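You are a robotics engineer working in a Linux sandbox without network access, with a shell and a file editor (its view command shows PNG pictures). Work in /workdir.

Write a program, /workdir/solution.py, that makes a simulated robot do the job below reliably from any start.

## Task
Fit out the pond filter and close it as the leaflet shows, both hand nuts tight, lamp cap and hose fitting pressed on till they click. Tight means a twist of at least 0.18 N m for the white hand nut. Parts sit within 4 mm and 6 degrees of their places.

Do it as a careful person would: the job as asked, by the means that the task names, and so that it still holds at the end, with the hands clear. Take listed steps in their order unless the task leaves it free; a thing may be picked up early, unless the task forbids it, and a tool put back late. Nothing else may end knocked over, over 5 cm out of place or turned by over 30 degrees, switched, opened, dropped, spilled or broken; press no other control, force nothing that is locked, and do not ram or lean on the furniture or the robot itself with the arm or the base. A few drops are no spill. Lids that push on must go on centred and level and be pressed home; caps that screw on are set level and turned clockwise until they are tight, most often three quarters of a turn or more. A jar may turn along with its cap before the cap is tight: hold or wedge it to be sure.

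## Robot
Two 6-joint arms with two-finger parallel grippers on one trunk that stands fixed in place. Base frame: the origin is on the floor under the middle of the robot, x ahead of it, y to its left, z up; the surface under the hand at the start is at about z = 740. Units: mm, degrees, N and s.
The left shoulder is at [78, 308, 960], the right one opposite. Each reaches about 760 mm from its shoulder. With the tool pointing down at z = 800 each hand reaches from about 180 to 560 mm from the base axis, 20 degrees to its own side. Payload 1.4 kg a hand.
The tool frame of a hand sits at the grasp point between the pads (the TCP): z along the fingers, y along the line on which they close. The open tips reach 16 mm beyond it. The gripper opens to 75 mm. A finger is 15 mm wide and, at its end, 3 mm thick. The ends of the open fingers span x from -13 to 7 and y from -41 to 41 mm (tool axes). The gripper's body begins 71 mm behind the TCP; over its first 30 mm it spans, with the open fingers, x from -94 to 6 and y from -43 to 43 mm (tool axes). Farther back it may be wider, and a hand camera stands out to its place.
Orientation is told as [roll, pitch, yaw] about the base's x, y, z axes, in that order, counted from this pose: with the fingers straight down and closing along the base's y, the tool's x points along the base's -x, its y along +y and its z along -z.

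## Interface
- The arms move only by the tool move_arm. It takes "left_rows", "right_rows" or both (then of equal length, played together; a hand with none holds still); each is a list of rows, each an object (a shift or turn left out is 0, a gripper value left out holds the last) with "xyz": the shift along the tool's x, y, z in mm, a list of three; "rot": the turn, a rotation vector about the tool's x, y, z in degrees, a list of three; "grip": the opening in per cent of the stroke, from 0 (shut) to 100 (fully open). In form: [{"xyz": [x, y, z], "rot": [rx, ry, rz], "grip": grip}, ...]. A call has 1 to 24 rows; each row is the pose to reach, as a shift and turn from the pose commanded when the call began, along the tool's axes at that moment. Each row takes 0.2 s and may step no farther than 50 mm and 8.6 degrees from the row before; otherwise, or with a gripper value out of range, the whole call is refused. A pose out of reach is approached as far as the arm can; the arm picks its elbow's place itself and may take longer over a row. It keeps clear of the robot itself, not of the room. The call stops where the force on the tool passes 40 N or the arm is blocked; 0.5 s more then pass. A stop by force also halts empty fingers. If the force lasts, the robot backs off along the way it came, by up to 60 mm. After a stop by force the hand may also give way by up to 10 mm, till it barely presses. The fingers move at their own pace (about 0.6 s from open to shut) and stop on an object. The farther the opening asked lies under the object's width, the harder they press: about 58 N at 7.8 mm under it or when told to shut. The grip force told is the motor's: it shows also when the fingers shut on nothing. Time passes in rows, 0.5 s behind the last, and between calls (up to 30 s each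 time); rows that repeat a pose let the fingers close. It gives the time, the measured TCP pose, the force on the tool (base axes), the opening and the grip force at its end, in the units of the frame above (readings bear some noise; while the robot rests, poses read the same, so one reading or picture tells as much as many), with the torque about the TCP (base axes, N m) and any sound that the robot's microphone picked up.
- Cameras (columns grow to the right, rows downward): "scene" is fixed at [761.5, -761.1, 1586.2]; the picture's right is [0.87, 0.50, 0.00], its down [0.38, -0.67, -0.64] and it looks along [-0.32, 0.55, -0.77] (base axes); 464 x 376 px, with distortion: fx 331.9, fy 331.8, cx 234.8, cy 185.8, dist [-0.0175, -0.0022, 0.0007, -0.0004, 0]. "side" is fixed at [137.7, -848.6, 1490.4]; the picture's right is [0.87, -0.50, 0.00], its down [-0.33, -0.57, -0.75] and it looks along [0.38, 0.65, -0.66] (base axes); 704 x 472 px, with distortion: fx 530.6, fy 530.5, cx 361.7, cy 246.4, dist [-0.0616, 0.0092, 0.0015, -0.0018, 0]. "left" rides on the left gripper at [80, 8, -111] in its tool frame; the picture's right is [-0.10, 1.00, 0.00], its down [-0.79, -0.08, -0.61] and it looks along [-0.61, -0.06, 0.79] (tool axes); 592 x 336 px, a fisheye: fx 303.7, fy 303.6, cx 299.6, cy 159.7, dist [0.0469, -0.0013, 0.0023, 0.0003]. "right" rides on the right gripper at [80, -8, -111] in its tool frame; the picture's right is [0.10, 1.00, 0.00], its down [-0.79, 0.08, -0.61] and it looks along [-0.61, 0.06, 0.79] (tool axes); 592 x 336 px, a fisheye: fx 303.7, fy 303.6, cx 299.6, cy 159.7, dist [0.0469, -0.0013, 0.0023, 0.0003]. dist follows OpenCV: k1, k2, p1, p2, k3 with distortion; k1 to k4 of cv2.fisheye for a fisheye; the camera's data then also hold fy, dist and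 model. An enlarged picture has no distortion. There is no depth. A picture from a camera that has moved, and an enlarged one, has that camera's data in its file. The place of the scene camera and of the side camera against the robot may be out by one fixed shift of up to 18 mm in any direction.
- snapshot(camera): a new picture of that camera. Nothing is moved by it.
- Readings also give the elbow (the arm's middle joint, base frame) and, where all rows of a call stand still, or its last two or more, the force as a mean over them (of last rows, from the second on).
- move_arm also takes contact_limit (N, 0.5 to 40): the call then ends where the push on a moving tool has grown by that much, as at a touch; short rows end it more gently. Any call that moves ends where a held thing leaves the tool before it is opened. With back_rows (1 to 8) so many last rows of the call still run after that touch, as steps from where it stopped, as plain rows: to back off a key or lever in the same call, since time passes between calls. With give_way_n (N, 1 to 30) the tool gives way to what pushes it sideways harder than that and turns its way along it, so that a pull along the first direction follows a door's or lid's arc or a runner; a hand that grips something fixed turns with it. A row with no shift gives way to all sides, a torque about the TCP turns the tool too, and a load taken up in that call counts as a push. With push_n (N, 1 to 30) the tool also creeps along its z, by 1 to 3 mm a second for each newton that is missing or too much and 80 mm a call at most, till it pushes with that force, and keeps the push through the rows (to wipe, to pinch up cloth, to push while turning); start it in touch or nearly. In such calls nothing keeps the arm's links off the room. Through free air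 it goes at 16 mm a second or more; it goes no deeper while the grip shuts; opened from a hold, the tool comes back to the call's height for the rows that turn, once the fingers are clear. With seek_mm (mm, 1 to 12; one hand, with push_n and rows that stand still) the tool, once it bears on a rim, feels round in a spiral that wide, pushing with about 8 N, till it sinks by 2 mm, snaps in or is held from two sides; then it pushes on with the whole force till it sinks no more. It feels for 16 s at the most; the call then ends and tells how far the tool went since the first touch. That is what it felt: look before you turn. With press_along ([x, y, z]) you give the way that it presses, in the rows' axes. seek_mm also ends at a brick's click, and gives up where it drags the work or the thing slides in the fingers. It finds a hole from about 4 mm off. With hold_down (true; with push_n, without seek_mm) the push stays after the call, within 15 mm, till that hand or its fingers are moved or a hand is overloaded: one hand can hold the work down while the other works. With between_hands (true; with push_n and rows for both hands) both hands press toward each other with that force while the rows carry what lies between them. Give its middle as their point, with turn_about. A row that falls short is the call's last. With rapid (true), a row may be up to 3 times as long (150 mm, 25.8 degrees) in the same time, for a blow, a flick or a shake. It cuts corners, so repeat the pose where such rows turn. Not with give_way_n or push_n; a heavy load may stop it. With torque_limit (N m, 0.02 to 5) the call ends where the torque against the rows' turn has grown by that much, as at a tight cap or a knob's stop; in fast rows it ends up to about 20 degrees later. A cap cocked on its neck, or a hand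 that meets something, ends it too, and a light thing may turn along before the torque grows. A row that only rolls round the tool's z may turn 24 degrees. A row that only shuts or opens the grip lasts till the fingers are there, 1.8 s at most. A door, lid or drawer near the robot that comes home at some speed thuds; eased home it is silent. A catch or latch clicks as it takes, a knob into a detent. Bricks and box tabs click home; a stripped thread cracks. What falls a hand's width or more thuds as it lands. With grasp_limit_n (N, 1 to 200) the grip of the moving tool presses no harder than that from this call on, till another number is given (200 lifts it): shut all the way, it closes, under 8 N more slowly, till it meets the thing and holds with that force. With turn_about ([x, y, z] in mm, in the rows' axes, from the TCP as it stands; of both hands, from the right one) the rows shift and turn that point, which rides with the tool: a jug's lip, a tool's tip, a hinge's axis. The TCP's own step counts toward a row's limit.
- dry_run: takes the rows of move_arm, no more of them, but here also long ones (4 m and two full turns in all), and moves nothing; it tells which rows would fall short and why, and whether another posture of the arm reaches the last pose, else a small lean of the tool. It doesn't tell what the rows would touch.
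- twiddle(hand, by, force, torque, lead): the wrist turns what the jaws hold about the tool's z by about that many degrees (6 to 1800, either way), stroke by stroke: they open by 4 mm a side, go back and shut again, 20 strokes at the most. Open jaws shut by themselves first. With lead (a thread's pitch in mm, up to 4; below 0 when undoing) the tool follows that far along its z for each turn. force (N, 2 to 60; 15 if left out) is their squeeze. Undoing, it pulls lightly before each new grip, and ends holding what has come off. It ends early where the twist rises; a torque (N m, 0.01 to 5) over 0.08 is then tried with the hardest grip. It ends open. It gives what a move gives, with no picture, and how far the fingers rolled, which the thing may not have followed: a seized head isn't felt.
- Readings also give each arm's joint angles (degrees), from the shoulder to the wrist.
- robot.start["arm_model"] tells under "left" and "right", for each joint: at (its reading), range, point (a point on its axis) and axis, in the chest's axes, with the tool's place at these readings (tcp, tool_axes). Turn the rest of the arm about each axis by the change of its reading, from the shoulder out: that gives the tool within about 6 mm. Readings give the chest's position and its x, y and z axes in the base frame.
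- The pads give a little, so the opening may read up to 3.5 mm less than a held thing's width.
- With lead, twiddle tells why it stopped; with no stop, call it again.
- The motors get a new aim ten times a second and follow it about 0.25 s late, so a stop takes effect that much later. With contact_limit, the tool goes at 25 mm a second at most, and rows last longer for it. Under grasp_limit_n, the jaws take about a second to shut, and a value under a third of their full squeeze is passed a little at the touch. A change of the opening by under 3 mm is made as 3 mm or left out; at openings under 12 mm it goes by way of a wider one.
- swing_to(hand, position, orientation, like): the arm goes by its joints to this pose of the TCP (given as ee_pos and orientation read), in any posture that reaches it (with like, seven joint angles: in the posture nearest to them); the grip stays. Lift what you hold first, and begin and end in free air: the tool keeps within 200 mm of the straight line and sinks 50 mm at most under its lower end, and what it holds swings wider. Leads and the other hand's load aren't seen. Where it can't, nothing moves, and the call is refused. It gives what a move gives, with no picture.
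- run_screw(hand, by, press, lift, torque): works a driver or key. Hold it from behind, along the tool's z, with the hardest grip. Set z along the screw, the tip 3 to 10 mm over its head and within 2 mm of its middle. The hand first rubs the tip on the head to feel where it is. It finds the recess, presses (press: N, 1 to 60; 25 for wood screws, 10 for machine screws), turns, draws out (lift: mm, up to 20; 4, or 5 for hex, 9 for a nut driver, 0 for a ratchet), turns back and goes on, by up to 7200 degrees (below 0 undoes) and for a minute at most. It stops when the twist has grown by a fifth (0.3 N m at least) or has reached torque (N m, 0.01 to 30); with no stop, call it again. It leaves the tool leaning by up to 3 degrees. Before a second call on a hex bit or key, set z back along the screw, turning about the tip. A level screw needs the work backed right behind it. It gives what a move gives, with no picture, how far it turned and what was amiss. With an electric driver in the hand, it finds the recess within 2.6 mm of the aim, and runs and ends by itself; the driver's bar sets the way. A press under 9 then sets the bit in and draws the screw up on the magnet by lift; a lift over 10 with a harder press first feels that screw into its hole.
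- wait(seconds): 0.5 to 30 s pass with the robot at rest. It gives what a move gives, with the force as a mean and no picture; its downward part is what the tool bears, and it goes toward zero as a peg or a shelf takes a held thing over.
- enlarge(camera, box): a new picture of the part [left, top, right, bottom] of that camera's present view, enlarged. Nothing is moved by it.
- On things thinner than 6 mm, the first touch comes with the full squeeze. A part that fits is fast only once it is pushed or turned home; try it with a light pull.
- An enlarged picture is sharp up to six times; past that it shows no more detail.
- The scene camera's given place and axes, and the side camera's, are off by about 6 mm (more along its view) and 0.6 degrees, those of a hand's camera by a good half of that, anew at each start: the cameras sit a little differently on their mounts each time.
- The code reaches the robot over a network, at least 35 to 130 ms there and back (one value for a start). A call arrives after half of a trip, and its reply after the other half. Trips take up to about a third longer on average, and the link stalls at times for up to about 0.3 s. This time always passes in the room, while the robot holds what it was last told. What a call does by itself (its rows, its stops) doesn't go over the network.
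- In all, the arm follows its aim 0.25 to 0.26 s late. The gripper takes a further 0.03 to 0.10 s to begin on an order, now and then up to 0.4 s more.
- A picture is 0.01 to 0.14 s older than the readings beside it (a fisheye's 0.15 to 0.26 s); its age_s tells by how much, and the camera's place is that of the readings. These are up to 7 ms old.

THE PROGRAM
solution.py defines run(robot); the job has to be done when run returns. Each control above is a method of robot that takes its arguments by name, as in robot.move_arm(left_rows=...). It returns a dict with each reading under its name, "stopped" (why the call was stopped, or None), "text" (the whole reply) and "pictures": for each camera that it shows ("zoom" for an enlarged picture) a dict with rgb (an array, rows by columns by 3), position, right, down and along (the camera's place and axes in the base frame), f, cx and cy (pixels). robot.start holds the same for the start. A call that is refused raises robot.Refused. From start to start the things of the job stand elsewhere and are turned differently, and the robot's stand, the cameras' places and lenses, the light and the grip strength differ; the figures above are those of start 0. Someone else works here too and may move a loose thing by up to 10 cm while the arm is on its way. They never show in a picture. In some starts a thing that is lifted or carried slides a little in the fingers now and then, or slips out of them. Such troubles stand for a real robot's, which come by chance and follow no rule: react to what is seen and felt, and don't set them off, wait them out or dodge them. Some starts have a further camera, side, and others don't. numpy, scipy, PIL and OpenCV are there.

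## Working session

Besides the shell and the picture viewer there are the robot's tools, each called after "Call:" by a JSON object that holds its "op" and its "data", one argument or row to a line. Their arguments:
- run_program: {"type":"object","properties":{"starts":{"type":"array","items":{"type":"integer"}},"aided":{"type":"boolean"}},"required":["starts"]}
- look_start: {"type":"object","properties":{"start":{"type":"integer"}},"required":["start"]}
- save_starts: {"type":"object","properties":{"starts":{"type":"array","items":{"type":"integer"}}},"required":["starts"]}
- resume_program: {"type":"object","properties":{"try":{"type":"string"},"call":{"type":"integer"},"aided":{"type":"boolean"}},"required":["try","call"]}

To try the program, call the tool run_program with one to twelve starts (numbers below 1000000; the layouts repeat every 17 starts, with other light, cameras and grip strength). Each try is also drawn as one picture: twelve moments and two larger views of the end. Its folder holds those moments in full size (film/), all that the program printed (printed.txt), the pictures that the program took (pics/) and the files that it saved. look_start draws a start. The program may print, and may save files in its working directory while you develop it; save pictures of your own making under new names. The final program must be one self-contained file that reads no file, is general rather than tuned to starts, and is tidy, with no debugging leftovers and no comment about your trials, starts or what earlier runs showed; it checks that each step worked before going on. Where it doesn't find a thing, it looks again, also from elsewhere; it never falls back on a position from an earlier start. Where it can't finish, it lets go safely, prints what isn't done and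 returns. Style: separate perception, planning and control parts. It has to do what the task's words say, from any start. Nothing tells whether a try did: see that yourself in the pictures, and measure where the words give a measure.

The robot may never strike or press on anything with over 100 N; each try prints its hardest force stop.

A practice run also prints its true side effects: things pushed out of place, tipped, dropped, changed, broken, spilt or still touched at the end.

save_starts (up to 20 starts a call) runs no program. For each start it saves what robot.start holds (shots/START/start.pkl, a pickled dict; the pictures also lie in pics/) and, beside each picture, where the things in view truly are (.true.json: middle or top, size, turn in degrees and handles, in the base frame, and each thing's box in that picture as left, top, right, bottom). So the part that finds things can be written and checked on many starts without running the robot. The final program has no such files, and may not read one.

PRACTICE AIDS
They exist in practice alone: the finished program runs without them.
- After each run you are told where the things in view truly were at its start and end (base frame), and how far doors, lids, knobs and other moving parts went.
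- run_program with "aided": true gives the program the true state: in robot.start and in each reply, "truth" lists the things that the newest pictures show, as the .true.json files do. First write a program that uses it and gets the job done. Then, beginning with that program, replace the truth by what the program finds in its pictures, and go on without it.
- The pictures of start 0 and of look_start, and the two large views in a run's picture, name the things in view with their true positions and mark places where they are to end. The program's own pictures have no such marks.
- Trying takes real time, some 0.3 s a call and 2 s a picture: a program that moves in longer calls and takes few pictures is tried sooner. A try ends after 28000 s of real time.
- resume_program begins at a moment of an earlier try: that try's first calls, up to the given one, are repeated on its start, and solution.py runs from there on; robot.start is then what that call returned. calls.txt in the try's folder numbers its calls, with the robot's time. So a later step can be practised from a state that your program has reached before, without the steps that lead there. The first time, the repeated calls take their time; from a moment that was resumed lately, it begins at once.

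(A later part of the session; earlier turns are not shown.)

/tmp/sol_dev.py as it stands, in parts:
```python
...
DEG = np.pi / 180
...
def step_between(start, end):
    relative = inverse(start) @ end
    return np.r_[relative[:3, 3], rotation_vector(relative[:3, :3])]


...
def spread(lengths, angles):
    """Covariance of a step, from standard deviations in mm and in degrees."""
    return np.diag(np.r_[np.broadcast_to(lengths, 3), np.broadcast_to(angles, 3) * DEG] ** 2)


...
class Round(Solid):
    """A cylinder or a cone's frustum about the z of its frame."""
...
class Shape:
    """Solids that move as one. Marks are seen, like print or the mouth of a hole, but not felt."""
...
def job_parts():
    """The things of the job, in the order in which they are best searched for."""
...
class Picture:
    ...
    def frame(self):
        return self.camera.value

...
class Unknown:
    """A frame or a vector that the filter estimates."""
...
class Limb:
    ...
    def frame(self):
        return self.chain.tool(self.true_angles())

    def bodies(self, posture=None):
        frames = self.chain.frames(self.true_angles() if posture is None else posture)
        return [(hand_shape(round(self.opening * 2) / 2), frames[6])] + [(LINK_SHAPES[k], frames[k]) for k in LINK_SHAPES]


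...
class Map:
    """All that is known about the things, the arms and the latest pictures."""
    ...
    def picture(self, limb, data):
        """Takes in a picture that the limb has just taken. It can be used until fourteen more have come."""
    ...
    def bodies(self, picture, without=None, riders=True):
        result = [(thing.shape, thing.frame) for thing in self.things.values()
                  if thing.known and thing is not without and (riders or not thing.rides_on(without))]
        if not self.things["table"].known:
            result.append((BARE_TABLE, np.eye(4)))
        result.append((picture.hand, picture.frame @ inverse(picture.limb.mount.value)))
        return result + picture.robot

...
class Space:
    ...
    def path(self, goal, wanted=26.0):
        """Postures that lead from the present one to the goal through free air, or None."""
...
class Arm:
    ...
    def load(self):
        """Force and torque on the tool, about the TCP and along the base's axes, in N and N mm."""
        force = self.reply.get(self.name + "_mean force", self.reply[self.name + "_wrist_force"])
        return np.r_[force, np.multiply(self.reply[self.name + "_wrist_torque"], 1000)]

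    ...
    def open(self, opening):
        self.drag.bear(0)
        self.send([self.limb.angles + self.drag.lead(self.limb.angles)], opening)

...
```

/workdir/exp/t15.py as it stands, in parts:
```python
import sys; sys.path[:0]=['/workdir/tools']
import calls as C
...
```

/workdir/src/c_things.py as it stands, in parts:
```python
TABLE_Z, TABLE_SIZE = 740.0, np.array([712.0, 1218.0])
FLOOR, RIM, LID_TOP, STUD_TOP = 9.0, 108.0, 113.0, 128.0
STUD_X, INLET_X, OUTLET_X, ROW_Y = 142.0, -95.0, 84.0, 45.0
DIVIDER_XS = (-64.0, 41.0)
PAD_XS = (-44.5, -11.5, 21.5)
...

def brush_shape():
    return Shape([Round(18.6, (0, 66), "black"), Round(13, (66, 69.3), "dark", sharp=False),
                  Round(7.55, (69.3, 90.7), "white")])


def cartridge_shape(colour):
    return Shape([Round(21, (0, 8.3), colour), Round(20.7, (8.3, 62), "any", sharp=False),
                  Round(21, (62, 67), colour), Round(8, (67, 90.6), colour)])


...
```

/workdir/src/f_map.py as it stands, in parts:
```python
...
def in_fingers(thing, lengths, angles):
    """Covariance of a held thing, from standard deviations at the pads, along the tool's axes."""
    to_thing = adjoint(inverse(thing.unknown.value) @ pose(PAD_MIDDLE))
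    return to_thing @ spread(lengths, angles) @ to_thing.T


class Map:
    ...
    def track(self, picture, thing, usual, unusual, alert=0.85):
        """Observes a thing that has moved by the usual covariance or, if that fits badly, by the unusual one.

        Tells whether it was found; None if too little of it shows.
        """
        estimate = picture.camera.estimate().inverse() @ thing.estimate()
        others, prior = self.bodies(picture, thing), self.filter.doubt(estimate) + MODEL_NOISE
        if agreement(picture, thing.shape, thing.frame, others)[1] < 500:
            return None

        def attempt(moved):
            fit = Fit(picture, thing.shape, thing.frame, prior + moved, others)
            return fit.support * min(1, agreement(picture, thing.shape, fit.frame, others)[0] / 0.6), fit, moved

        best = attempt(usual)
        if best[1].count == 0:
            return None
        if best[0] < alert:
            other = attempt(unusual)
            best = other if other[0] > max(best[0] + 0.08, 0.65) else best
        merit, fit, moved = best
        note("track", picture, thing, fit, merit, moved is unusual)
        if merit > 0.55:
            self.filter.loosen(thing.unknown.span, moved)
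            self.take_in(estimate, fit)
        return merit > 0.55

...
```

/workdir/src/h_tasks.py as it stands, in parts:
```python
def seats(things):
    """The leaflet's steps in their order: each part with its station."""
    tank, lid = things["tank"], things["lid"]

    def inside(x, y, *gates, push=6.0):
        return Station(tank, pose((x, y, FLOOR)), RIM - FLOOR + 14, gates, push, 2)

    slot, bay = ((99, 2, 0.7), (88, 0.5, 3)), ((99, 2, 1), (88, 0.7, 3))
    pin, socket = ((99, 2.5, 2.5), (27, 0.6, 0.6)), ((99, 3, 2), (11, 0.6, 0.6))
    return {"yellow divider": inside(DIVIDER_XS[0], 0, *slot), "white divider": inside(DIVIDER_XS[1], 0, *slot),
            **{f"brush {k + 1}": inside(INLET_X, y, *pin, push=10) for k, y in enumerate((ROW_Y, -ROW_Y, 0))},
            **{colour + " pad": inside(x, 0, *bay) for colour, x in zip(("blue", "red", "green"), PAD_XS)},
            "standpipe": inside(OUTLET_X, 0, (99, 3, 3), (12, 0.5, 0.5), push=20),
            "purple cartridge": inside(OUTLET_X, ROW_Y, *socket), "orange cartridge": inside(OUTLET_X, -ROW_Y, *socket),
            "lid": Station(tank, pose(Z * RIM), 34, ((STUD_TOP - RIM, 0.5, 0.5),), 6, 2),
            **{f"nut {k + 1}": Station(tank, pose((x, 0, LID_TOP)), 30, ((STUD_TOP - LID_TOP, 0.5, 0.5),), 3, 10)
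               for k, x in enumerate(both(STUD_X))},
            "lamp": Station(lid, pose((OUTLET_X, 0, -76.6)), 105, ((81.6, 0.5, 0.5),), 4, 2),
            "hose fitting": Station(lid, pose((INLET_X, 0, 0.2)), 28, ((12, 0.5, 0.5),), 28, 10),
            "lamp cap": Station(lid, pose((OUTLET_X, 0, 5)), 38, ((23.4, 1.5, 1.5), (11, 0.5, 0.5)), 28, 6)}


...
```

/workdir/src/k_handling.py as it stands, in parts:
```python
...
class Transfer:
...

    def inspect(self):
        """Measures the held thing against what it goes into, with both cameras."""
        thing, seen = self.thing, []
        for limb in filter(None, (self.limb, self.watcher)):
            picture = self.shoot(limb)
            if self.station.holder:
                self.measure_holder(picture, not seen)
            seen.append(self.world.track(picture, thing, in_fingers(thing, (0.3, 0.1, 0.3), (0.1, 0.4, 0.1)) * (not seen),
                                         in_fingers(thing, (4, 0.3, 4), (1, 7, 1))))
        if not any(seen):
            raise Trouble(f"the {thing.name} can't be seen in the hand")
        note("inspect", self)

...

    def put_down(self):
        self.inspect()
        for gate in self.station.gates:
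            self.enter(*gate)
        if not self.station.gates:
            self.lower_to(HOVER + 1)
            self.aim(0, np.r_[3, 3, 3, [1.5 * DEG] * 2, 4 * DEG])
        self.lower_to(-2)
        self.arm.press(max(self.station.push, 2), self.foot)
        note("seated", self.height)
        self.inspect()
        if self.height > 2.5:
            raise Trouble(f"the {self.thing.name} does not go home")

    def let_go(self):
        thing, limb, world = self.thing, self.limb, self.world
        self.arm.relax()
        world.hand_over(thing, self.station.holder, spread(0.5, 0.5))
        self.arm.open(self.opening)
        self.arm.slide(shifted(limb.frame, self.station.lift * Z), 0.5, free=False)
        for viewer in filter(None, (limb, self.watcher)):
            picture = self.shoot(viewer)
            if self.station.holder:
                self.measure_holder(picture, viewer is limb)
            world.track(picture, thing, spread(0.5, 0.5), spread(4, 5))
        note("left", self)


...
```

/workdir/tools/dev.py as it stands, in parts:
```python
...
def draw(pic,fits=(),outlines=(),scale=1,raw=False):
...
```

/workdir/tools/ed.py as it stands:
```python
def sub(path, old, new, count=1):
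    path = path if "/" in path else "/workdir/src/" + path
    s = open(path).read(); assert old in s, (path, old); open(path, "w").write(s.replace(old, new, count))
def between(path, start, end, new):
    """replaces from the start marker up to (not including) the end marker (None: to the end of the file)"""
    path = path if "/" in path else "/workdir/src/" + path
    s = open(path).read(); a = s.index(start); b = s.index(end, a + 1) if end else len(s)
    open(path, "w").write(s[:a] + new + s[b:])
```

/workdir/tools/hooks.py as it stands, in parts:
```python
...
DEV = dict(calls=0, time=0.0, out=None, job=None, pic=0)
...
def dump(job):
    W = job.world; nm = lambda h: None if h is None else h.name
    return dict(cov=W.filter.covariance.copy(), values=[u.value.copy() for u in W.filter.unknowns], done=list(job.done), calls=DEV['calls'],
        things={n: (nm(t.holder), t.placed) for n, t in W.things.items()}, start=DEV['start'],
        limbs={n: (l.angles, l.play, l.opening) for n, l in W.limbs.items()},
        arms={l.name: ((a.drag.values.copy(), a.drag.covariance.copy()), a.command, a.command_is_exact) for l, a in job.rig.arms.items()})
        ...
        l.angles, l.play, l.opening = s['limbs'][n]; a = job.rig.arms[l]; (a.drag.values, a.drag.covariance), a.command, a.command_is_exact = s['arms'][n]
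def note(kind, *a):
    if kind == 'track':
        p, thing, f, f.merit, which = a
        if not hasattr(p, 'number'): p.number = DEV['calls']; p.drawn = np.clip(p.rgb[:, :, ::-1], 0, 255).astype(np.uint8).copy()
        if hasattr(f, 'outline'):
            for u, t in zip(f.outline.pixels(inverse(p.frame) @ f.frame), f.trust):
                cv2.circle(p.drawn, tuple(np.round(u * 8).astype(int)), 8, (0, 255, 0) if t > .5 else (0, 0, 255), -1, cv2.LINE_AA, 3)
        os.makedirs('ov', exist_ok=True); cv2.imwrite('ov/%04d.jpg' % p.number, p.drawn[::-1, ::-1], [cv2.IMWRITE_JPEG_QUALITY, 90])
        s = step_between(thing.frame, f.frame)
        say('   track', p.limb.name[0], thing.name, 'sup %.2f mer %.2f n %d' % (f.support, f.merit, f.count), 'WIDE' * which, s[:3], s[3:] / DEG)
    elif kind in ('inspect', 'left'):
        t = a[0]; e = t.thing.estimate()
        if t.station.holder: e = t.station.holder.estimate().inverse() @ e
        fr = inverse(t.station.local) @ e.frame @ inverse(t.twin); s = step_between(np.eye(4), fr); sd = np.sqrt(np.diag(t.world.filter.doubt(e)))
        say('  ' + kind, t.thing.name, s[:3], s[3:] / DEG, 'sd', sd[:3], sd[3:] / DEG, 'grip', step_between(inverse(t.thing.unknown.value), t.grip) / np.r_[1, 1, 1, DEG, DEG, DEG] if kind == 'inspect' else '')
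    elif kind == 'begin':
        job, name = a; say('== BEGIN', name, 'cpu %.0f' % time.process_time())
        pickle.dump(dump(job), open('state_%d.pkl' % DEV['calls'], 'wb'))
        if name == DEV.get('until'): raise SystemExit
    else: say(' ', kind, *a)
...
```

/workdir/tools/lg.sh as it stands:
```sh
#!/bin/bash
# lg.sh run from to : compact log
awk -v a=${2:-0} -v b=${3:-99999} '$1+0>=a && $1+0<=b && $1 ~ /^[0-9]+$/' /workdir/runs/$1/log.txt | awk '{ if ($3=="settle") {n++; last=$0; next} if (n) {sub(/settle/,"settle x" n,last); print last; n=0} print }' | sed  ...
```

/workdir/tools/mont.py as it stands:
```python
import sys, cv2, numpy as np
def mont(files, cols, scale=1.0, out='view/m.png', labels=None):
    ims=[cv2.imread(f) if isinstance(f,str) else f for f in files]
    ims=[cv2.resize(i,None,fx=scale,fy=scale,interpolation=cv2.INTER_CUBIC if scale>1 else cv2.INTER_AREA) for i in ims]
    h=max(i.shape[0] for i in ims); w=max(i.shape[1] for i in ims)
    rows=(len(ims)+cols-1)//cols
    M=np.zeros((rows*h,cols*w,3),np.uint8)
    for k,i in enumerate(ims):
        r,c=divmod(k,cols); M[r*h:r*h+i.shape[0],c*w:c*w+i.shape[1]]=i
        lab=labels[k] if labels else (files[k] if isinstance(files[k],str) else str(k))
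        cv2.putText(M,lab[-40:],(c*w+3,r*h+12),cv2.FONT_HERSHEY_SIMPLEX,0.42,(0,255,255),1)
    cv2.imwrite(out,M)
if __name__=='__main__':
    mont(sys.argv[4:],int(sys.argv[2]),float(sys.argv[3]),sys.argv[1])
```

View /workdir/view/m.png

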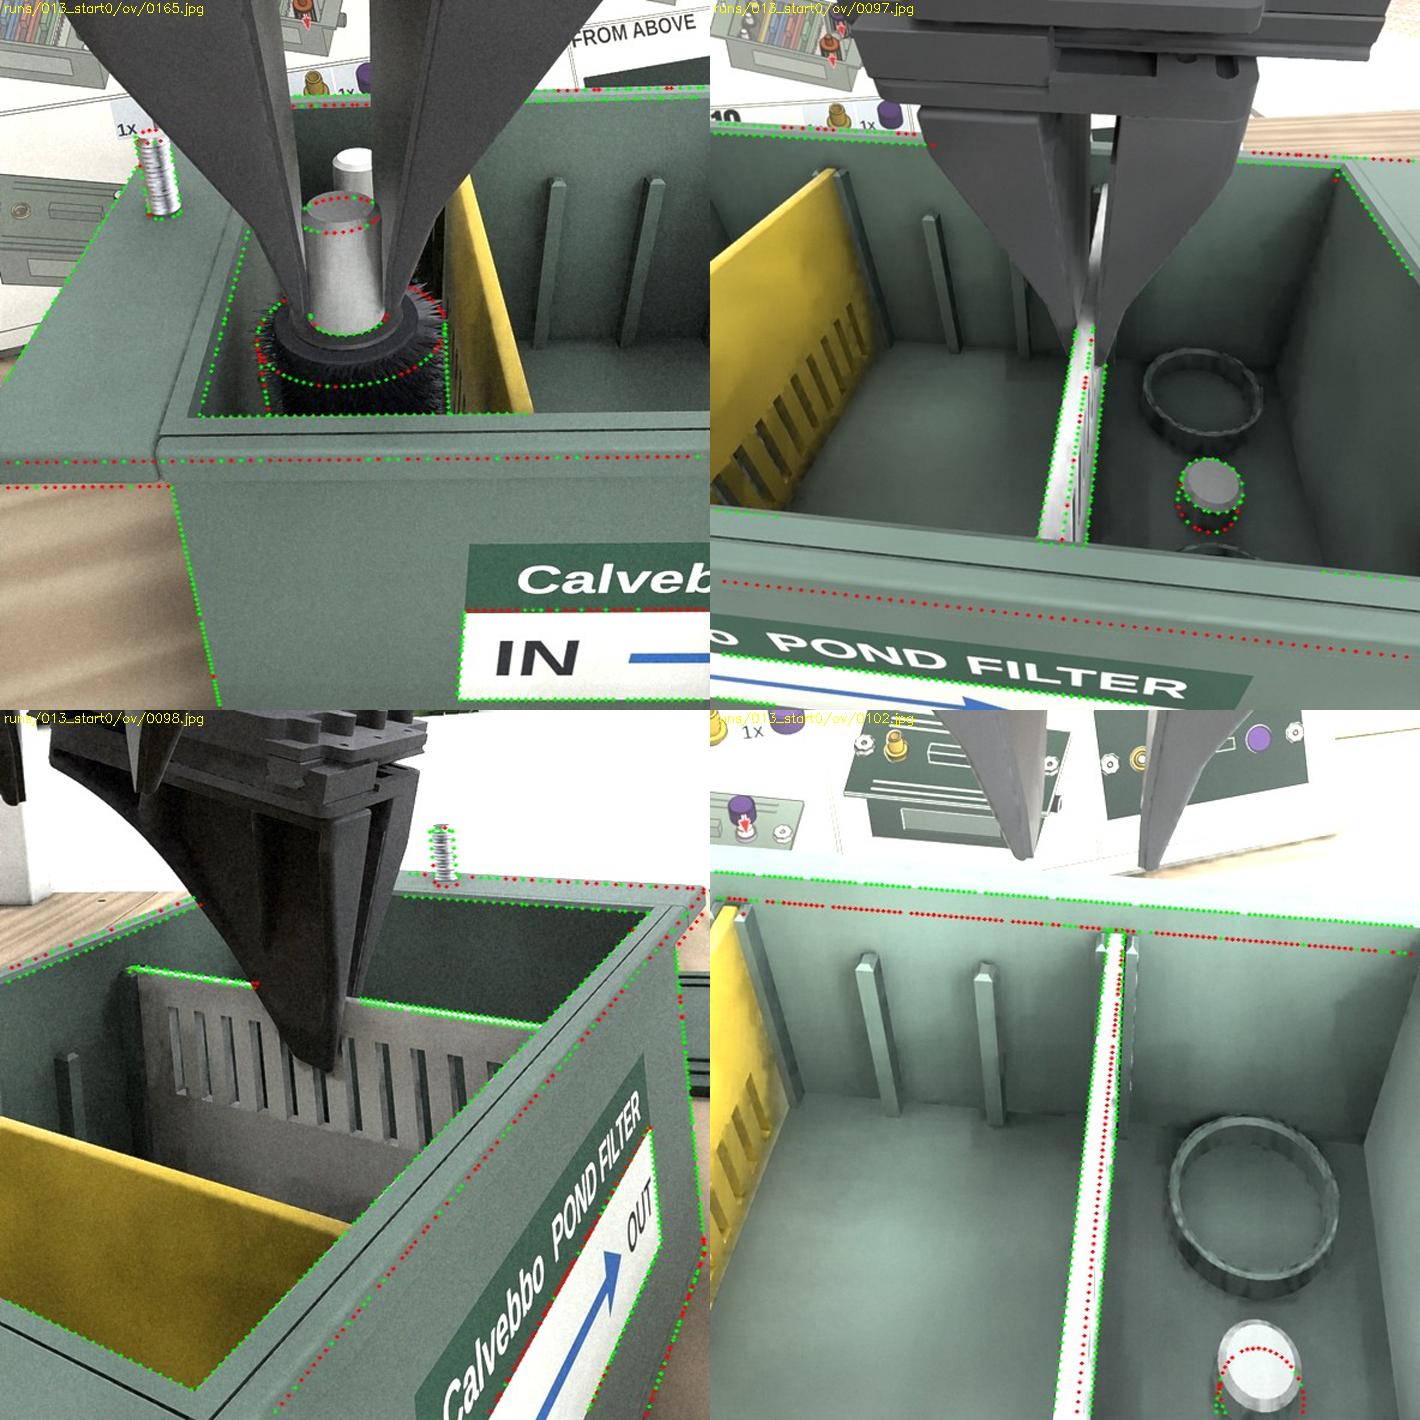

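```bash
cd /workdir; cp -r src backups/src_c4; cat > /tmp/e.py <<'EOF'
import sys; sys.path.insert(0,'/workdir/tools')
from ed import *
sub('c_things.py','FLOOR, RIM, LID_TOP, STUD_TOP = 9.0,','FLOOR, RIM, LID_TOP, STUD_TOP = 8.0,')
sub('c_things.py','DIVIDER_XS = (-64.0, 41.0)','DIVIDER_XS = (-63.7, 41.2)')
between('c_things.py','def brush_shape','def cartridge_shape','''def brush_shape():
    return Shape([Round(19, (0, 3), "black"), Round(18.6, (3, 65), "black", sharp=False), Round(15, (65, 68), "black"),
                  Round(11, (68, 70), "dark"), Round(7.55, (70, 90.7), "white"), Round((7.55, 6.4), (90.7, 92), "white")])


''')
sub('f_map.py','''        if best[0] < alert:
            other = attempt(unusual)
            best = other if other[0] > max(best[0] + 0.08, 0.65) else best
''','''        if best[0] < alert and unusual is not None:
            other = attempt(unusual)
            best = other if other[0] > max(best[0] + 0.06 + 12 / (other[1].count + 1), 0.65) else best
''')
sub('k_handling.py','''    def inspect(self):
        """Measures the held thing against what it goes into, with both cameras."""
''','''    def inspect(self, free=False):
        """Measures the held thing against what it goes into, with both cameras."""
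''')
sub('k_handling.py','''in_fingers(thing, (4, 0.3, 4), (1, 7, 1))))
        if not any(seen):''','''in_fingers(thing, (4, 0.3, 4), (1, 7, 1)) if free else None))
        if free and not any(seen):''')
sub('k_handling.py','''    def put_down(self):
        self.inspect()''','''    def put_down(self):
        self.inspect(free=True)''')
sub('k_handling.py','''        if self.height > 2.5:
            raise''','''        if self.height > 3.5:
            raise''')
sub('k_handling.py','world.track(picture, thing, spread(0.5, 0.5), spread(4, 5))','world.track(picture, thing, spread(0.7, 0.7), None)')
sub('h_tasks.py','slot, bay = ((99, 2, 0.7), (88, 0.5, 3)), ((99, 2, 1), (88, 0.7, 3))','slot, bay = ((100, 2, 0.7), (89, 0.5, 3)), ((100, 2, 1), (89, 0.7, 3))')
sub('h_tasks.py','pin, socket = ((99, 2.5, 2.5), (27, 0.6, 0.6)), ((99, 3, 2), (11, 0.6, 0.6))','pin, socket = ((100, 2.5, 2.5), (28, 0.8, 0.8)), ((100, 3, 2), (12, 0.7, 0.7))')
sub('h_tasks.py','(99, 3, 3), (12, 0.5, 0.5), push=20','(100, 3, 3), (13, 0.6, 0.6), push=20')
sub('/workdir/tools/hooks.py','def note(kind, *a):','''def encode(x):
    if isinstance(x, Limb): return ('@limb', x.name)
    if isinstance(x, Thing): return ('@thing', x.name)
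    if isinstance(x, Map): return ('@map',)
    if isinstance(x, Picture): return ('@picture', x.number)
    if isinstance(x, dict): return {k: encode(v) for k, v in x.items() if k not in ('rgb', 'pictures', 'text')}
    if isinstance(x, (tuple, list)): return type(x)(encode(v) for v in x)
    return x
def recorded(cls, method):
    original = getattr(cls, method)
    def wrapper(*a, **k):
        if DEV.get('events') and not DEV.get('depth'):
            pickle.dump((DEV['calls'], method, encode(a), encode(k)), DEV['events']); DEV['events'].flush()
        DEV['depth'] = DEV.get('depth', 0) + 1
        try: result = original(*a, **k)
        finally: DEV['depth'] -= 1
        if method == 'picture': result.number = DEV['calls']
        return result
    setattr(cls, method, wrapper)
for _m in ('picture', 'track', 'observe', 'observe_fingers', 'clamp', 'hand_over', 'put'): recorded(Map, _m)
for _m in ('read', 'move_to', 'shake'): recorded(Limb, _m)
def note(kind, *a):''')
sub('/workdir/tools/hooks.py',"if not hasattr(p, 'number'): p.number = DEV['calls']; p.drawn","if not hasattr(p, 'drawn'): p.drawn")
sub('/workdir/tools/hooks.py',"        if name == DEV.get('until'): raise SystemExit","""        if not DEV.get('events'): DEV['events'] = open('events.pkl', 'wb'); pickle.dump(dump(job), DEV['events'])
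        if name == DEV.get('until'): raise SystemExit""")
EOF
python /tmp/e.py; echo '{"until":"nut 1"}' > dev.json; tools/build.sh tools/hooks.py
```

```text
(no output)
```

Call:
{"op": "run_program", "data": {
  "starts": [0,5]
}}

```text
start 0: the program ran to its end; ended at 201 s after 119 calls; force stops 0; side effects: none; picture: runs/014_start0/film.png
truly, at the start (base frame, mm): filter tank middle [516.0, -55.0, 804.0], turned -108.0 degrees; yellow divider middle [269.0, 13.0, 792.0], turned 17.0 degrees; white divider middle [311.0, 26.0, 792.0], turned 17.0 degrees; grey standpipe middle [496.0, 177.0, 784.0], turned 92.0 degrees; orange cartridge middle [392.0, 269.0, 786.0], turned -172.0 degrees; purple cartridge middle [364.0, 446.0, 786.0], turned -68.0 degrees; blue filter pad middle [673.0, 272.0, 787.0], turned 38.0 degrees; red filter pad middle [321.0, 204.0, 787.0], turned 13.0 degrees; green filter pad middle [522.0, 237.0, 787.0], turned -98.0 degrees; black filter brush middle [359.0, 355.0, 786.0], turned -10.0 degrees; black filter brush middle [546.0, 425.0, 786.0], turned 0.0 degrees; black filter brush middle [486.0, 302.0, 786.0], turned 152.0 degrees; green filter lid middle [432.0, -351.0, 755.0], turned 2.0 degrees; ultraviolet lamp middle [321.0, -86.0, 801.0], turned -73.0 degrees; white hand nut middle [411.0, -510.0, 749.0], turned 23.0 degrees; white hand nut middle [479.0, -477.0, 749.0], turned 146.0 degrees
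truly, at the end (base frame, mm): filter tank middle [516.0, -55.0, 804.0], turned -108.0 degrees; yellow divider middle [536.0, 6.0, 792.0], turned 72.0 degrees; white divider middle [504.0, -94.0, 792.0], turned -108.0 degrees; grey standpipe middle [496.0, 177.0, 784.0], turned 92.0 degrees; orange cartridge middle [392.0, 269.0, 786.0], turned -172.0 degrees; purple cartridge middle [364.0, 446.0, 786.0], turned -68.0 degrees; blue filter pad middle [673.0, 272.0, 787.0], turned 38.0 degrees; red filter pad middle [321.0, 204.0, 787.0], turned 13.0 degrees; green filter pad middle [522.0, 237.0, 787.0], turned -98.0 degrees; black filter brush middle [359.0, 355.0, 786.0], turned -10.0 degrees; black filter brush middle [546.0, 425.0, 786.0], turned 0.0 degrees; black filter brush middle [486.0, 302.0, 786.0], turned 152.0 degrees; green filter lid middle [432.0, -351.0, 755.0], turned 2.0 degrees; ultraviolet lamp middle [321.0, -86.0, 801.0], turned -73.0 degrees; white hand nut middle [411.0, -510.0, 749.0], turned 23.0 degrees; white hand nut middle [479.0, -477.0, 749.0], turned 146.0 degrees
f.arm.slide(shifted(limb.frame, self.station.lift * Z), 0.5, free=False)
    ~~~~~~~~~~~~~~^^^^^^^^^^^^^^^^^^^^^^^^^^^^^^^^^^^^^^^^^^^^^^^^^^^^^^^^^^^^^
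  File "solution.py", line 1786, in slide
    raise Trouble("the arm does not reach that far")
<run_path>.Trouble: the arm does not reach that far

done 1 calls 119 cpu 31

start 5: the program ran to its end; ended at 166 s after 92 calls; force stops 0; side effects: none; picture: runs/014_start5/film.png
truly, at the start (base frame, mm): filter tank middle [420.0, 50.0, 804.0], turned -90.0 degrees; yellow divider middle [233.0, 17.0, 792.0], turned -9.0 degrees; white divider middle [277.0, 10.0, 792.0], turned -9.0 degrees; grey standpipe middle [343.0, 283.0, 784.0], turned -109.0 degrees; orange cartridge middle [526.0, 537.0, 786.0], turned -107.0 degrees; purple cartridge middle [235.0, 265.0, 786.0], turned -137.0 degrees; blue filter pad middle [499.0, 343.0, 787.0], turned -59.0 degrees; red filter pad middle [561.0, 123.0, 787.0], turned -168.0 degrees; green filter pad middle [405.0, 513.0, 787.0], turned -88.0 degrees; black filter brush middle [609.0, 432.0, 786.0], turned -51.0 degrees; black filter brush middle [236.0, 390.0, 786.0], turned 140.0 degrees; black filter brush middle [390.0, 384.0, 786.0], turned -164.0 degrees; green filter lid middle [410.0, -222.0, 755.0], turned 0.0 degrees; ultraviolet lamp middle [237.0, -95.0, 801.0], turned -99.0 degrees; white hand nut middle [392.0, -347.0, 749.0], turned -115.0 degrees; white hand nut middle [637.0, -291.0, 749.0], turned -148.0 degrees
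truly, at the end (base frame, mm): filter tank middle [420.0, 50.0, 804.0], turned -90.0 degrees; yellow divider middle [420.0, 114.0, 792.0], turned 90.0 degrees; white divider middle [277.0, 11.0, 792.0], turned -9.0 degrees; grey standpipe middle [343.0, 283.0, 784.0], turned -109.0 degrees; orange cartridge middle [526.0, 537.0, 786.0], turned -107.0 degrees; purple cartridge middle [235.0, 265.0, 786.0], turned -137.0 degrees; blue filter pad middle [499.0, 343.0, 787.0], turned -59.0 degrees; red filter pad middle [561.0, 123.0, 787.0], turned -168.0 degrees; green filter pad middle [405.0, 513.0, 787.0], turned -88.0 degrees; black filter brush middle [609.0, 432.0, 786.0], turned -51.0 degrees; black filter brush middle [236.0, 390.0, 786.0], turned 140.0 degrees; black filter brush middle [390.0, 384.0, 786.0], turned -164.0 degrees; green filter lid middle [410.0, -222.0, 755.0], turned 0.0 degrees; ultraviolet lamp middle [237.0, -95.0, 801.0], turned -99.0 degrees; white hand nut middle [392.0, -347.0, 749.0], turned -115.0 degrees; white hand nut middle [637.0, -291.0, 749.0], turned -148.0 degrees
": rows}, **options))
    ~~~~~~~~~^^^^^^^^^^^^^^^^^^^^^^^^^^^^^^^^^^^^^^^^^^^^^^^^^^^^^^^^^^^^^^^
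  File "solution.py", line 1725, in take
    raise Trouble(reply["stopped"])
<run_path>.Trouble: stopped in row 5 (right hand): the held thing left the tool; the commanded pose is now the measured one

done 1 calls 92 cpu 29
```

```bash
cd /workdir; tools/lg.sh 014_start0 60 400 150 | grep -v track; echo; tools/lg.sh 014_start5 60 400 190; grep -A14 Traceback runs/014_start5/log.txt | grep File
```

```text
 61 114 inspect yellow divider [-1.1 1.5 1.1] [0.4 0.1 0. ] sd [0.2 0.3 0.2] [0.1 0.1 0.1] grip [-0.4 0. 2.6 -0.1 -0.2 -0.2]
 66 120 left yellow divider [-0.8 1.1 1.5] [-0. -0. -0.] sd [0.6 0.4 0.5] [0.2 0.2 0.4] grip 
 66 120 == BEGIN white divider cpu 26
 66 120 leg ([('right', ([ 508., -103., 747.]), 15)], (6.4))
 72 131 settle x1 [ 0.5 0.1 0.4 -0. -0.1 -0.2]
 76 137 settle x3 [-0.1 -0.9 -0.7 0.3 0.4 0. ]
 77 139 shut 3.5 4 35.9
 83 154 inspect white divider [ 2.1 -3.7 101.1] [-1. -0.7 0.4] sd [0.5 0.3 0.2] [0.1 0.2 0.2] grip [ 2. -0.3 6.3 -0.2 -1. 0.1]
 86 160 settle x3 [ 0.8 -0.4 -0.8 0.1 -0.3 -0.2]
 88 160 inspect white divider [ -5.1 4.4 108.5] [0.7 0.8 0.6] sd [0.2 0.2 0.2] [0.1 0.1 0.1] grip [ 2.1 0.1 5.4 -0.3 -1.3 0. ]
 89 162 settle x2 [ 0.2 0.2 -0.1 0.3 0.3 -0.9]
 90 164 dropped 100 97.36
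 91 166 settle x1 [-0. 0.8 -0.8 0.3 0.2 -0.3]
 93 166 inspect white divider [ -0.9 -0.1 108.2] [0.1 0.2 0.5] sd [0.2 0.2 0.2] [0.1 0.1 0.1] grip [ 1.9 0.1 5.3 -0.3 -1.3 0.1]
 94 168 settle x2 [-0.2 0.7 -0.8 0.2 0.2 0.1]
 95 170 dropped 100 97.11
 96 172 settle x1 [0. 0.4 0.7 0.4 0.4 0. ]
 98 172 inspect white divider [ -1.8 -0.2 104.4] [-0.3 0.1 -0.1] sd [0.2 0.2 0.2] [0.1 0.1 0.1] grip [ 2.4 0.1 5.6 -0.3 -1. -0. ]
 98 172 settle x1 [0.3 1. 0.5 0.5 0.3 0.2]
 99 175 dropped 100 99.89
 101 178 settle x2 [ 0.3 -0.1 0.2 0.4 0.2 0. ]
 103 178 inspect white divider [ -1.9 1.2 105.4] [ 0.3 0.1 -0.1] sd [0.2 0.2 0.2] [0.1 0.1 0.1] grip [ 1.9 0.2 5.1 -0.3 -1.4 0.1]
 103 178 settle x1 [0.8 0.6 0.2 0.2 0.3 0.1]
 104 180 dropped 100 90.64
 105 183 settle x1 [ 0.4 0.2 0.3 0.3 0.4 -0.1]
 107 183 inspect white divider [-0.4 0.4 94.1] [ 0.1 -0.1 0.2] sd [0.2 0.2 0.2] [0.1 0.1 0.1] grip [ 1.8 0.2 5. -0.3 -1.4 0.1]
 108 185 settle x2 [-0.1 0.2 0.4 0.3 0.4 0.1]
 109 187 dropped 89 84.98
 114 197 press 6.0 [ 0.7 -0.2 7.8 -30. 90. 10. ] [ 503.9 -104.5 834.4]
 115 198 seated -0.1
 117 198 inspect white divider [-1.2 3.7 0.3] [ 1.4 0.2 -0.1] sd [0.2 0.4 0.2] [0.1 0.1 0.1] grip [ 1.9 0.1 3.9 -0.3 -1.8 0.1]
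 119 201 Traceback (most recent call last):

 60 118 settle x1 [ 0.5 -0.2 0.3 0.5 -0.7 0. ]
 61 118 track l tank sup 0.91 mer 0.91 n 366 [2. 1.1 0.5] [0.2 0. 0.1]
 61 118 track l yellow divider sup 0.98 mer 0.98 n 145 [ 0.2 -0.2 -0. ] [-0.1 -0. -0. ]
 62 118 track r tank sup 0.76 mer 0.76 n 160 WIDE [ 2. -1.2 -0.7] [ 0.2 -0.4 -0.2]
 62 118 track r yellow divider sup 0.97 mer 0.97 n 286 [-2.1 1. -0.9] [ 0.2 -0. -0. ]
 62 118 inspect yellow divider [-1.4 2.8 93.7] [-0.5 1.1 -0. ] sd [0.5 0.3 0.2] [0.1 0.1 0.1] grip [ 0. -0.4 1.6 -0.2 0.4 -0.1]
 68 129 settle x7 [-0.4 -0.4 -0.6 0.6 -0.3 0.4]
 69 131 dropped 89 82.58
 74 141 press 6.0 [ 1.1 0.3 7.6 10. 340. 20. ] [409.3 106.2 829.7]
 75 142 seated 2.98
 76 142 track l tank sup 0.88 mer 0.88 n 522 [-1.3 4.2 1.3] [-0.1 -0.1 0.2]
 76 142 track l yellow divider sup 0.98 mer 0.98 n 103 [0.4 0.4 0.2] [ 0.3 -0.2 0.2]
 77 142 track r tank sup 0.25 mer 0.25 n 225 [ 0.1 -1. -0.5] [-0. 0. 0.2]
 77 142 track r yellow divider sup 0.05 mer 0.05 n 214 [0.1 0.2 0. ] [ 0.1 -0. -0. ]
 77 142 inspect yellow divider [0.3 1. 1.9] [0.7 0.2 0. ] sd [0.2 0.7 0.4] [0.4 0.1 0.1] grip [-0. -0.4 1.3 -0.4 0.7 -0.2]
 81 149 track l tank sup 0.85 mer 0.85 n 348 [-0.7 2.2 2.6] [0.5 0.3 0. ]
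 81 149 track l yellow divider sup 0.98 mer 0.75 n 205 [ 0.9 1. -0.3] [-0.2 -0.2 0.4]
 82 149 track r tank sup 0.19 mer 0.19 n 296 [ 0.1 -0.2 -0.1] [0. 0. 0.]
 82 149 track r yellow divider sup 0.70 mer 0.70 n 159 [-1. -0.6 -4.2] [ 2.1 -1.8 -0.4]
 82 149 left yellow divider [ 0.2 0.9 -2.2] [-1.2 2.1 -0. ] sd [0.7 0.9 0.5] [0.3 0.6 0.7] grip 
 82 149 == BEGIN white divider cpu 28
 82 149 leg ([('right', ([407., -1., 743.]), 7)], (5.5))
 86 158 track r white divider sup 0.96 mer 0.96 n 195 [-6.2 -0.4 -0.5] [-0. 1.9 0.1]
 88 160 track r white divider sup 0.93 mer 0.93 n 259 [-0.5 1.4 1.3] [ 0.4 0.5 -0.1]
 88 160 settle x1 [ 0.2 0.1 0.4 0.3 0.1 -0. ]
 90 162 track r white divider sup 0.95 mer 0.95 n 206 [-0. 0.6 0.8] [0. 0. 0.]
 90 162 settle x1 [-0.7 -0.3 -0.9 -0. 0.2 0.1]
 91 164 shut 3.4 4 36.8
 92 166 reply stopped in row 5 (right hand): the held thing left the tool; the commanded pose is now the measured one ['stopped in row 5 (right hand): the held thing left the tool; the comma
 92 166 Traceback (most recent call last):
  File "solution.py", line 2218, in run
  File "solution.py", line 2126, in run
  File "solution.py", line 2113, in fit
  File "solution.py", line 1947, in take
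  File "solution.py", line 1787, in slide
```

```bash
cd /workdir; tools/lg.sh 014_start0 78 120 150 | grep track; python tools/mont.py view/m.png 3 0.8 runs/014_start5/ov/0062.jpg runs/014_start5/ov/0077.jpg runs/014_start5/ov/0076.jpg runs/014_start0/ov/0082.jpg runs/014_start0/ov/0083.jpg runs/014_start0/ov/0088.jpg
```

```text
 82 154 track r tank sup 0.99 mer 0.99 n 282 [-0.7 1. 0.6] [0.4 0. 0.1]
 82 154 track r white divider sup 0.89 mer 0.89 n 150 [-0.4 -0.3 -0.4] [0.3 0.5 0.2]
 83 154 track l tank sup 0.80 mer 0.80 n 292 [-1.2 1.3 2.1] [ 0. -0.2 0.5]
 83 154 track l white divider sup 0.93 mer 0.93 n 283 WIDE [ 0.7 1.8 -5.1] [-0.1 -0.3 -0.2]
 87 160 track r tank sup 0.99 mer 0.99 n 262 [-1.5 -1.8 0.5] [ 0. 0.2 -0. ]
 87 160 track r white divider sup 0.90 mer 0.90 n 147 [-0.6 -0.6 0.9] [-0.2 0.1 0.2]
 88 160 track l tank sup 0.75 mer 0.75 n 188 [ 0.4 -0.4 0.6] [-0.1 -0. 0.1]
 88 160 track l white divider sup 0.96 mer 0.96 n 288 [-0. 1.3 -0.2] [ 0.4 -0. -0.1]
 92 166 track r tank sup 0.99 mer 0.99 n 273 [-0.2 0.3 -0. ] [0.2 0. 0. ]
 92 166 track r white divider sup 0.90 mer 0.90 n 149 [ 0. -0.6 0.6] [-0.3 0. 0. ]
 93 166 track l tank sup 0.67 mer 0.67 n 235 [0.1 0.8 1. ] [0. 0. 0.1]
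 93 166 track l white divider sup 0.95 mer 0.95 n 283 [ 0.2 1.4 -0.6] [ 0.3 -0. -0.1]
 97 172 track r tank sup 0.99 mer 0.99 n 269 [ 1.6 -1.3 -1.4] [-0.1 -0.2 -0. ]
 97 172 track r white divider sup 0.91 mer 0.91 n 150 [ 0. -0.4 0.4] [-0.1 0. 0. ]
 98 172 track l tank sup 0.71 mer 0.71 n 210 [0.5 0.8 0.4] [-0.1 -0.1 0. ]
 98 172 track l white divider sup 0.76 mer 0.76 n 287 [ 0.8 -0.4 -1.4] [-0.2 -0.1 -0.1]
 102 178 track r tank sup 1.00 mer 1.00 n 271 [-1.3 1.4 0.6] [ 0.3 0.1 -0. ]
 102 178 track r white divider sup 0.91 mer 0.91 n 149 [-0. -0.4 0.5] [-0.2 0. 0. ]
 103 178 track l tank sup 0.66 mer 0.66 n 211 [0.3 0.6 0.8] [-0.1 -0. 0. ]
 103 178 track l white divider sup 0.95 mer 0.95 n 287 [-0.5 1.9 0.3] [ 0.7 0. -0.1]
 106 183 track r tank sup 1.00 mer 1.00 n 272 [-1.3 -0.8 -0. ] [ 0.1 0.1 -0. ]
 106 183 track r white divider sup 0.92 mer 0.92 n 150 [ 0.1 -0.5 0.5] [-0.2 0. 0. ]
 107 183 track l tank sup 0.64 mer 0.64 n 269 [0.3 0.6 0.7] [-0.1 -0. 0. ]
 107 183 track l white divider sup 0.92 mer 0.92 n 278 [-0.4 1. -0.5] [ 0.2 0. -0.1]
 116 198 track r tank sup 0.79 mer 0.79 n 337 [-0.5 -3.7 0.9] [-0.8 0.1 0.2]
 116 198 track r white divider sup 0.94 mer 0.94 n 99 [ 0.1 -0.3 0.2] [-0.2 -0. -0. ]
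 117 198 track l tank sup 0.55 mer 0.55 n 522 [0.2 0.9 0.8] [ 0. -0. -0.1]
 117 198 track l white divider sup 0.69 mer 0.69 n 110 [0.3 0.4 1.3] [ 0.6 0. -0.1]
```

View /workdir/view/m.png

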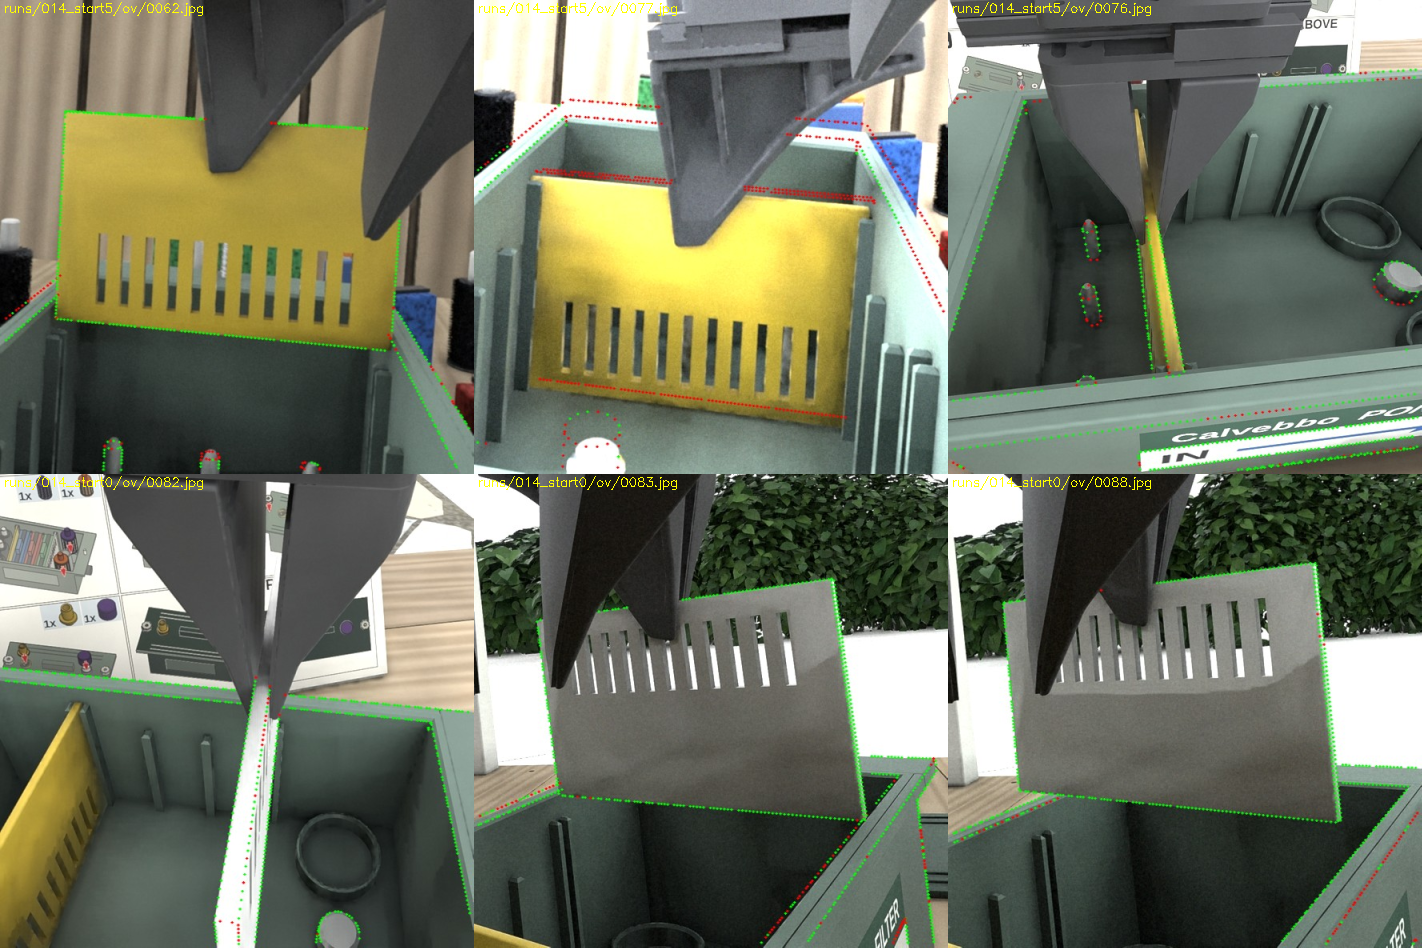

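```bash
cd /workdir; cat > tools/replay.py <<'EOF'
import sys; sys.path[:0]=['/workdir/tools']
import dev
from dev import *
def loadall(path):
    L=[]; f=open(path,'rb')
    while True:
        try: L.append(pickle.load(f))
        except (EOFError,pickle.UnpicklingError): return L
def events(run):
    """yields (call, method, args, kwargs, map); the caller runs them with execute()"""
    run='/workdir/runs/'+run; E=loadall(run+'/events.pkl'); s=E[0]; W=Map(s['start'],job_parts()); W.filter.covariance=s['cov']
    for u,v in zip(W.filter.unknowns,s['values']): u.value=v
    for n,(h,p) in s['things'].items(): W.things[n].holder=W.limbs.get(h) or W.things.get(h); W.things[n].placed=p
    for n,l in W.limbs.items(): l.angles,l.play,l.opening=s['limbs'][n]
    files=sorted(glob.glob(run+'/pics/*_zoom.png'),key=lambda f:int(f.split('/')[-1].split('_')[0])); n=sum(e[1]=='picture' for e in E[1:]); files=iter(files[len(files)-n:]); P={}
    def dec(x):
        if isinstance(x,tuple) and x and isinstance(x[0],str) and x[0][0]=='@':
            return W if x[0]=='@map' else {'@limb':W.limbs,'@thing':W.things,'@picture':P}[x[0]][x[1]]
        if isinstance(x,(tuple,list)): return type(x)(dec(v) for v in x)
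        return x
    for call,m,a,k in E[1:]:
        a=dec(a)
        if m=='picture':
            p=W.picture(a[1],dict(a[2],rgb=cv2.imread(next(files))[:,:,::-1].copy())); p.number=call; P[call]=p
            for old in sorted(P)[:-14]: del P[old]
            yield call,m,(p,),{},W
        elif m in('read','move_to','shake'): getattr(a[0],m)(*a[1:],**k)
        else: yield call,m,a[1:],{x:dec(y) for x,y in k.items()},W
def views(run,want,least=0.0):
    """replays a run and collects the views of things whose name holds `want`"""
    out=[]; last={}
    def note(kind,*a):
        if kind=='track': last['fit']=a[2]
    dev.note=note
    for call,m,a,k,W in events(run):
        if m=='picture': continue
        last.clear(); getattr(W,m)(*a,**k)
        if m=='track' and want in a[1].name and 'fit' in last and last['fit'].support>least:
            p=copy.copy(a[0]); others=W.bodies(a[0],a[1]); p.camera=Unknown(p.frame.copy(),None)
            out.append(dict(pic=p,frame=a[1].frame.copy(),others=others,name=a[1].name,call=call,run=run,support=last['fit'].support))
    return out
if __name__=='__main__':
    def note(kind,*a):
        if kind=='track':
            p,thing,f,merit,which=a; s=step_between(thing.frame,f.frame)
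            print(p.number,p.limb.name[0],thing.name,'sup %.2f mer %.2f n %d'%(f.support,merit,f.count),'WIDE'*which,s[:3].round(1),(s[3:]/DEG).round(1))
    dev.note=note
    for call,m,a,k,W in events(sys.argv[1]):
        if m!='picture': getattr(W,m)(*a,**k)
EOF
time python tools/replay.py 014_start5 | tail -12
cat > exp/t16.py <<'EOF'
import sys; sys.path[:0]=['/workdir/tools']
from replay import *
V=views('014_start0','tank',0.6)+views('014_start5','tank',0.6)
print([(v['run'][-1],v['call'],round(v['support'],2)) for v in V])
for i,v in enumerate(V): cv2.imwrite('/tmp/v%02d.png'%i,draw(v['pic'])[::-1,::-1])
EOF
python exp/t16.py
```

```text
62 r yellow divider sup 0.97 mer 0.97 n 286  [-2.1  1.  -0.9] [ 0.2 -0.  -0. ]
76 l tank sup 0.88 mer 0.88 n 522  [-1.3  4.2  1.3] [-0.1 -0.1  0.2]
76 l yellow divider sup 0.98 mer 0.98 n 103  [0.4 0.4 0.2] [ 0.3 -0.2  0.2]
77 r tank sup 0.24 mer 0.24 n 227  [ 0.  -1.  -0.5] [-0.   0.1  0.1]
77 r yellow divider sup 0.05 mer 0.05 n 214  [0.1 0.2 0. ] [ 0.1 -0.  -0. ]
81 l tank sup 0.85 mer 0.85 n 350  [-0.7  2.2  2.6] [0.5 0.3 0. ]
81 l yellow divider sup 0.98 mer 0.75 n 204  [ 0.9  1.  -0.3] [-0.2 -0.2  0.4]
82 r tank sup 0.19 mer 0.19 n 300  [ 0.1 -0.2 -0.2] [0. 0. 0.]
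82 r yellow divider sup 0.68 mer 0.68 n 165  [-1.  -0.6 -4.3] [ 2.1 -1.7 -0.4]
86 r white divider sup 0.96 mer 0.96 n 196  [-6.2 -0.4 -0.5] [-0.   1.9  0.1]
88 r white divider sup 0.91 mer 0.91 n 206  [-0.2  1.4  1.3] [ 0.3  0.3 -0.1]
90 r white divider sup 0.96 mer 0.96 n 208  [-0.2  0.6  0.8] [ 0.1  0.2 -0. ]
[('0', 37, 0.97), ('0', 38, 0.9), ('0', 40, 0.96), ('0', 41, 0.92), ('0', 49, 0.92), ('0', 50, 0.89), ('0', 60, 0.8), ('0', 61, 0.94), ('0', 65, 0.84), ('0', 66, 0.95), ('0', 82, 0.99), ('0', 83, 0.79), ('0', 87, 0.99), ('0', 88, 0.75), ('0', 92, 0.99), ('0', 93, 0.67), ('0', 97, 0.99), ('0', 98, 0.71), ('0', 102, 1.0), ('0', 103, 0.67), ('0', 106, 0.99), ('0', 107, 0.64), ('0', 116, 0.83), ('5', 37, 0.94), ('5', 38, 0.77), ('5', 40, 0.93), ('5', 41, 0.83), ('5', 45, 0.94), ('5', 46, 0.78), ('5', 50, 0.93), ('5', 51, 0.73), ('5', 55, 0.77), ('5', 56, 0.72), ('5', 61, 0.91), ('5', 62, 0.76), ('5', 76, 0.88), ('5', 81, 0.85)]
real	0m6.004s
user	0m5.936s
sys	0m0.133s
```

```bash
cd /workdir; python tools/mont.py view/m.png 2 1.2 /tmp/v08.png /tmp/v23.png /tmp/v35.png /tmp/v01.png
```

```text
(no output)
```

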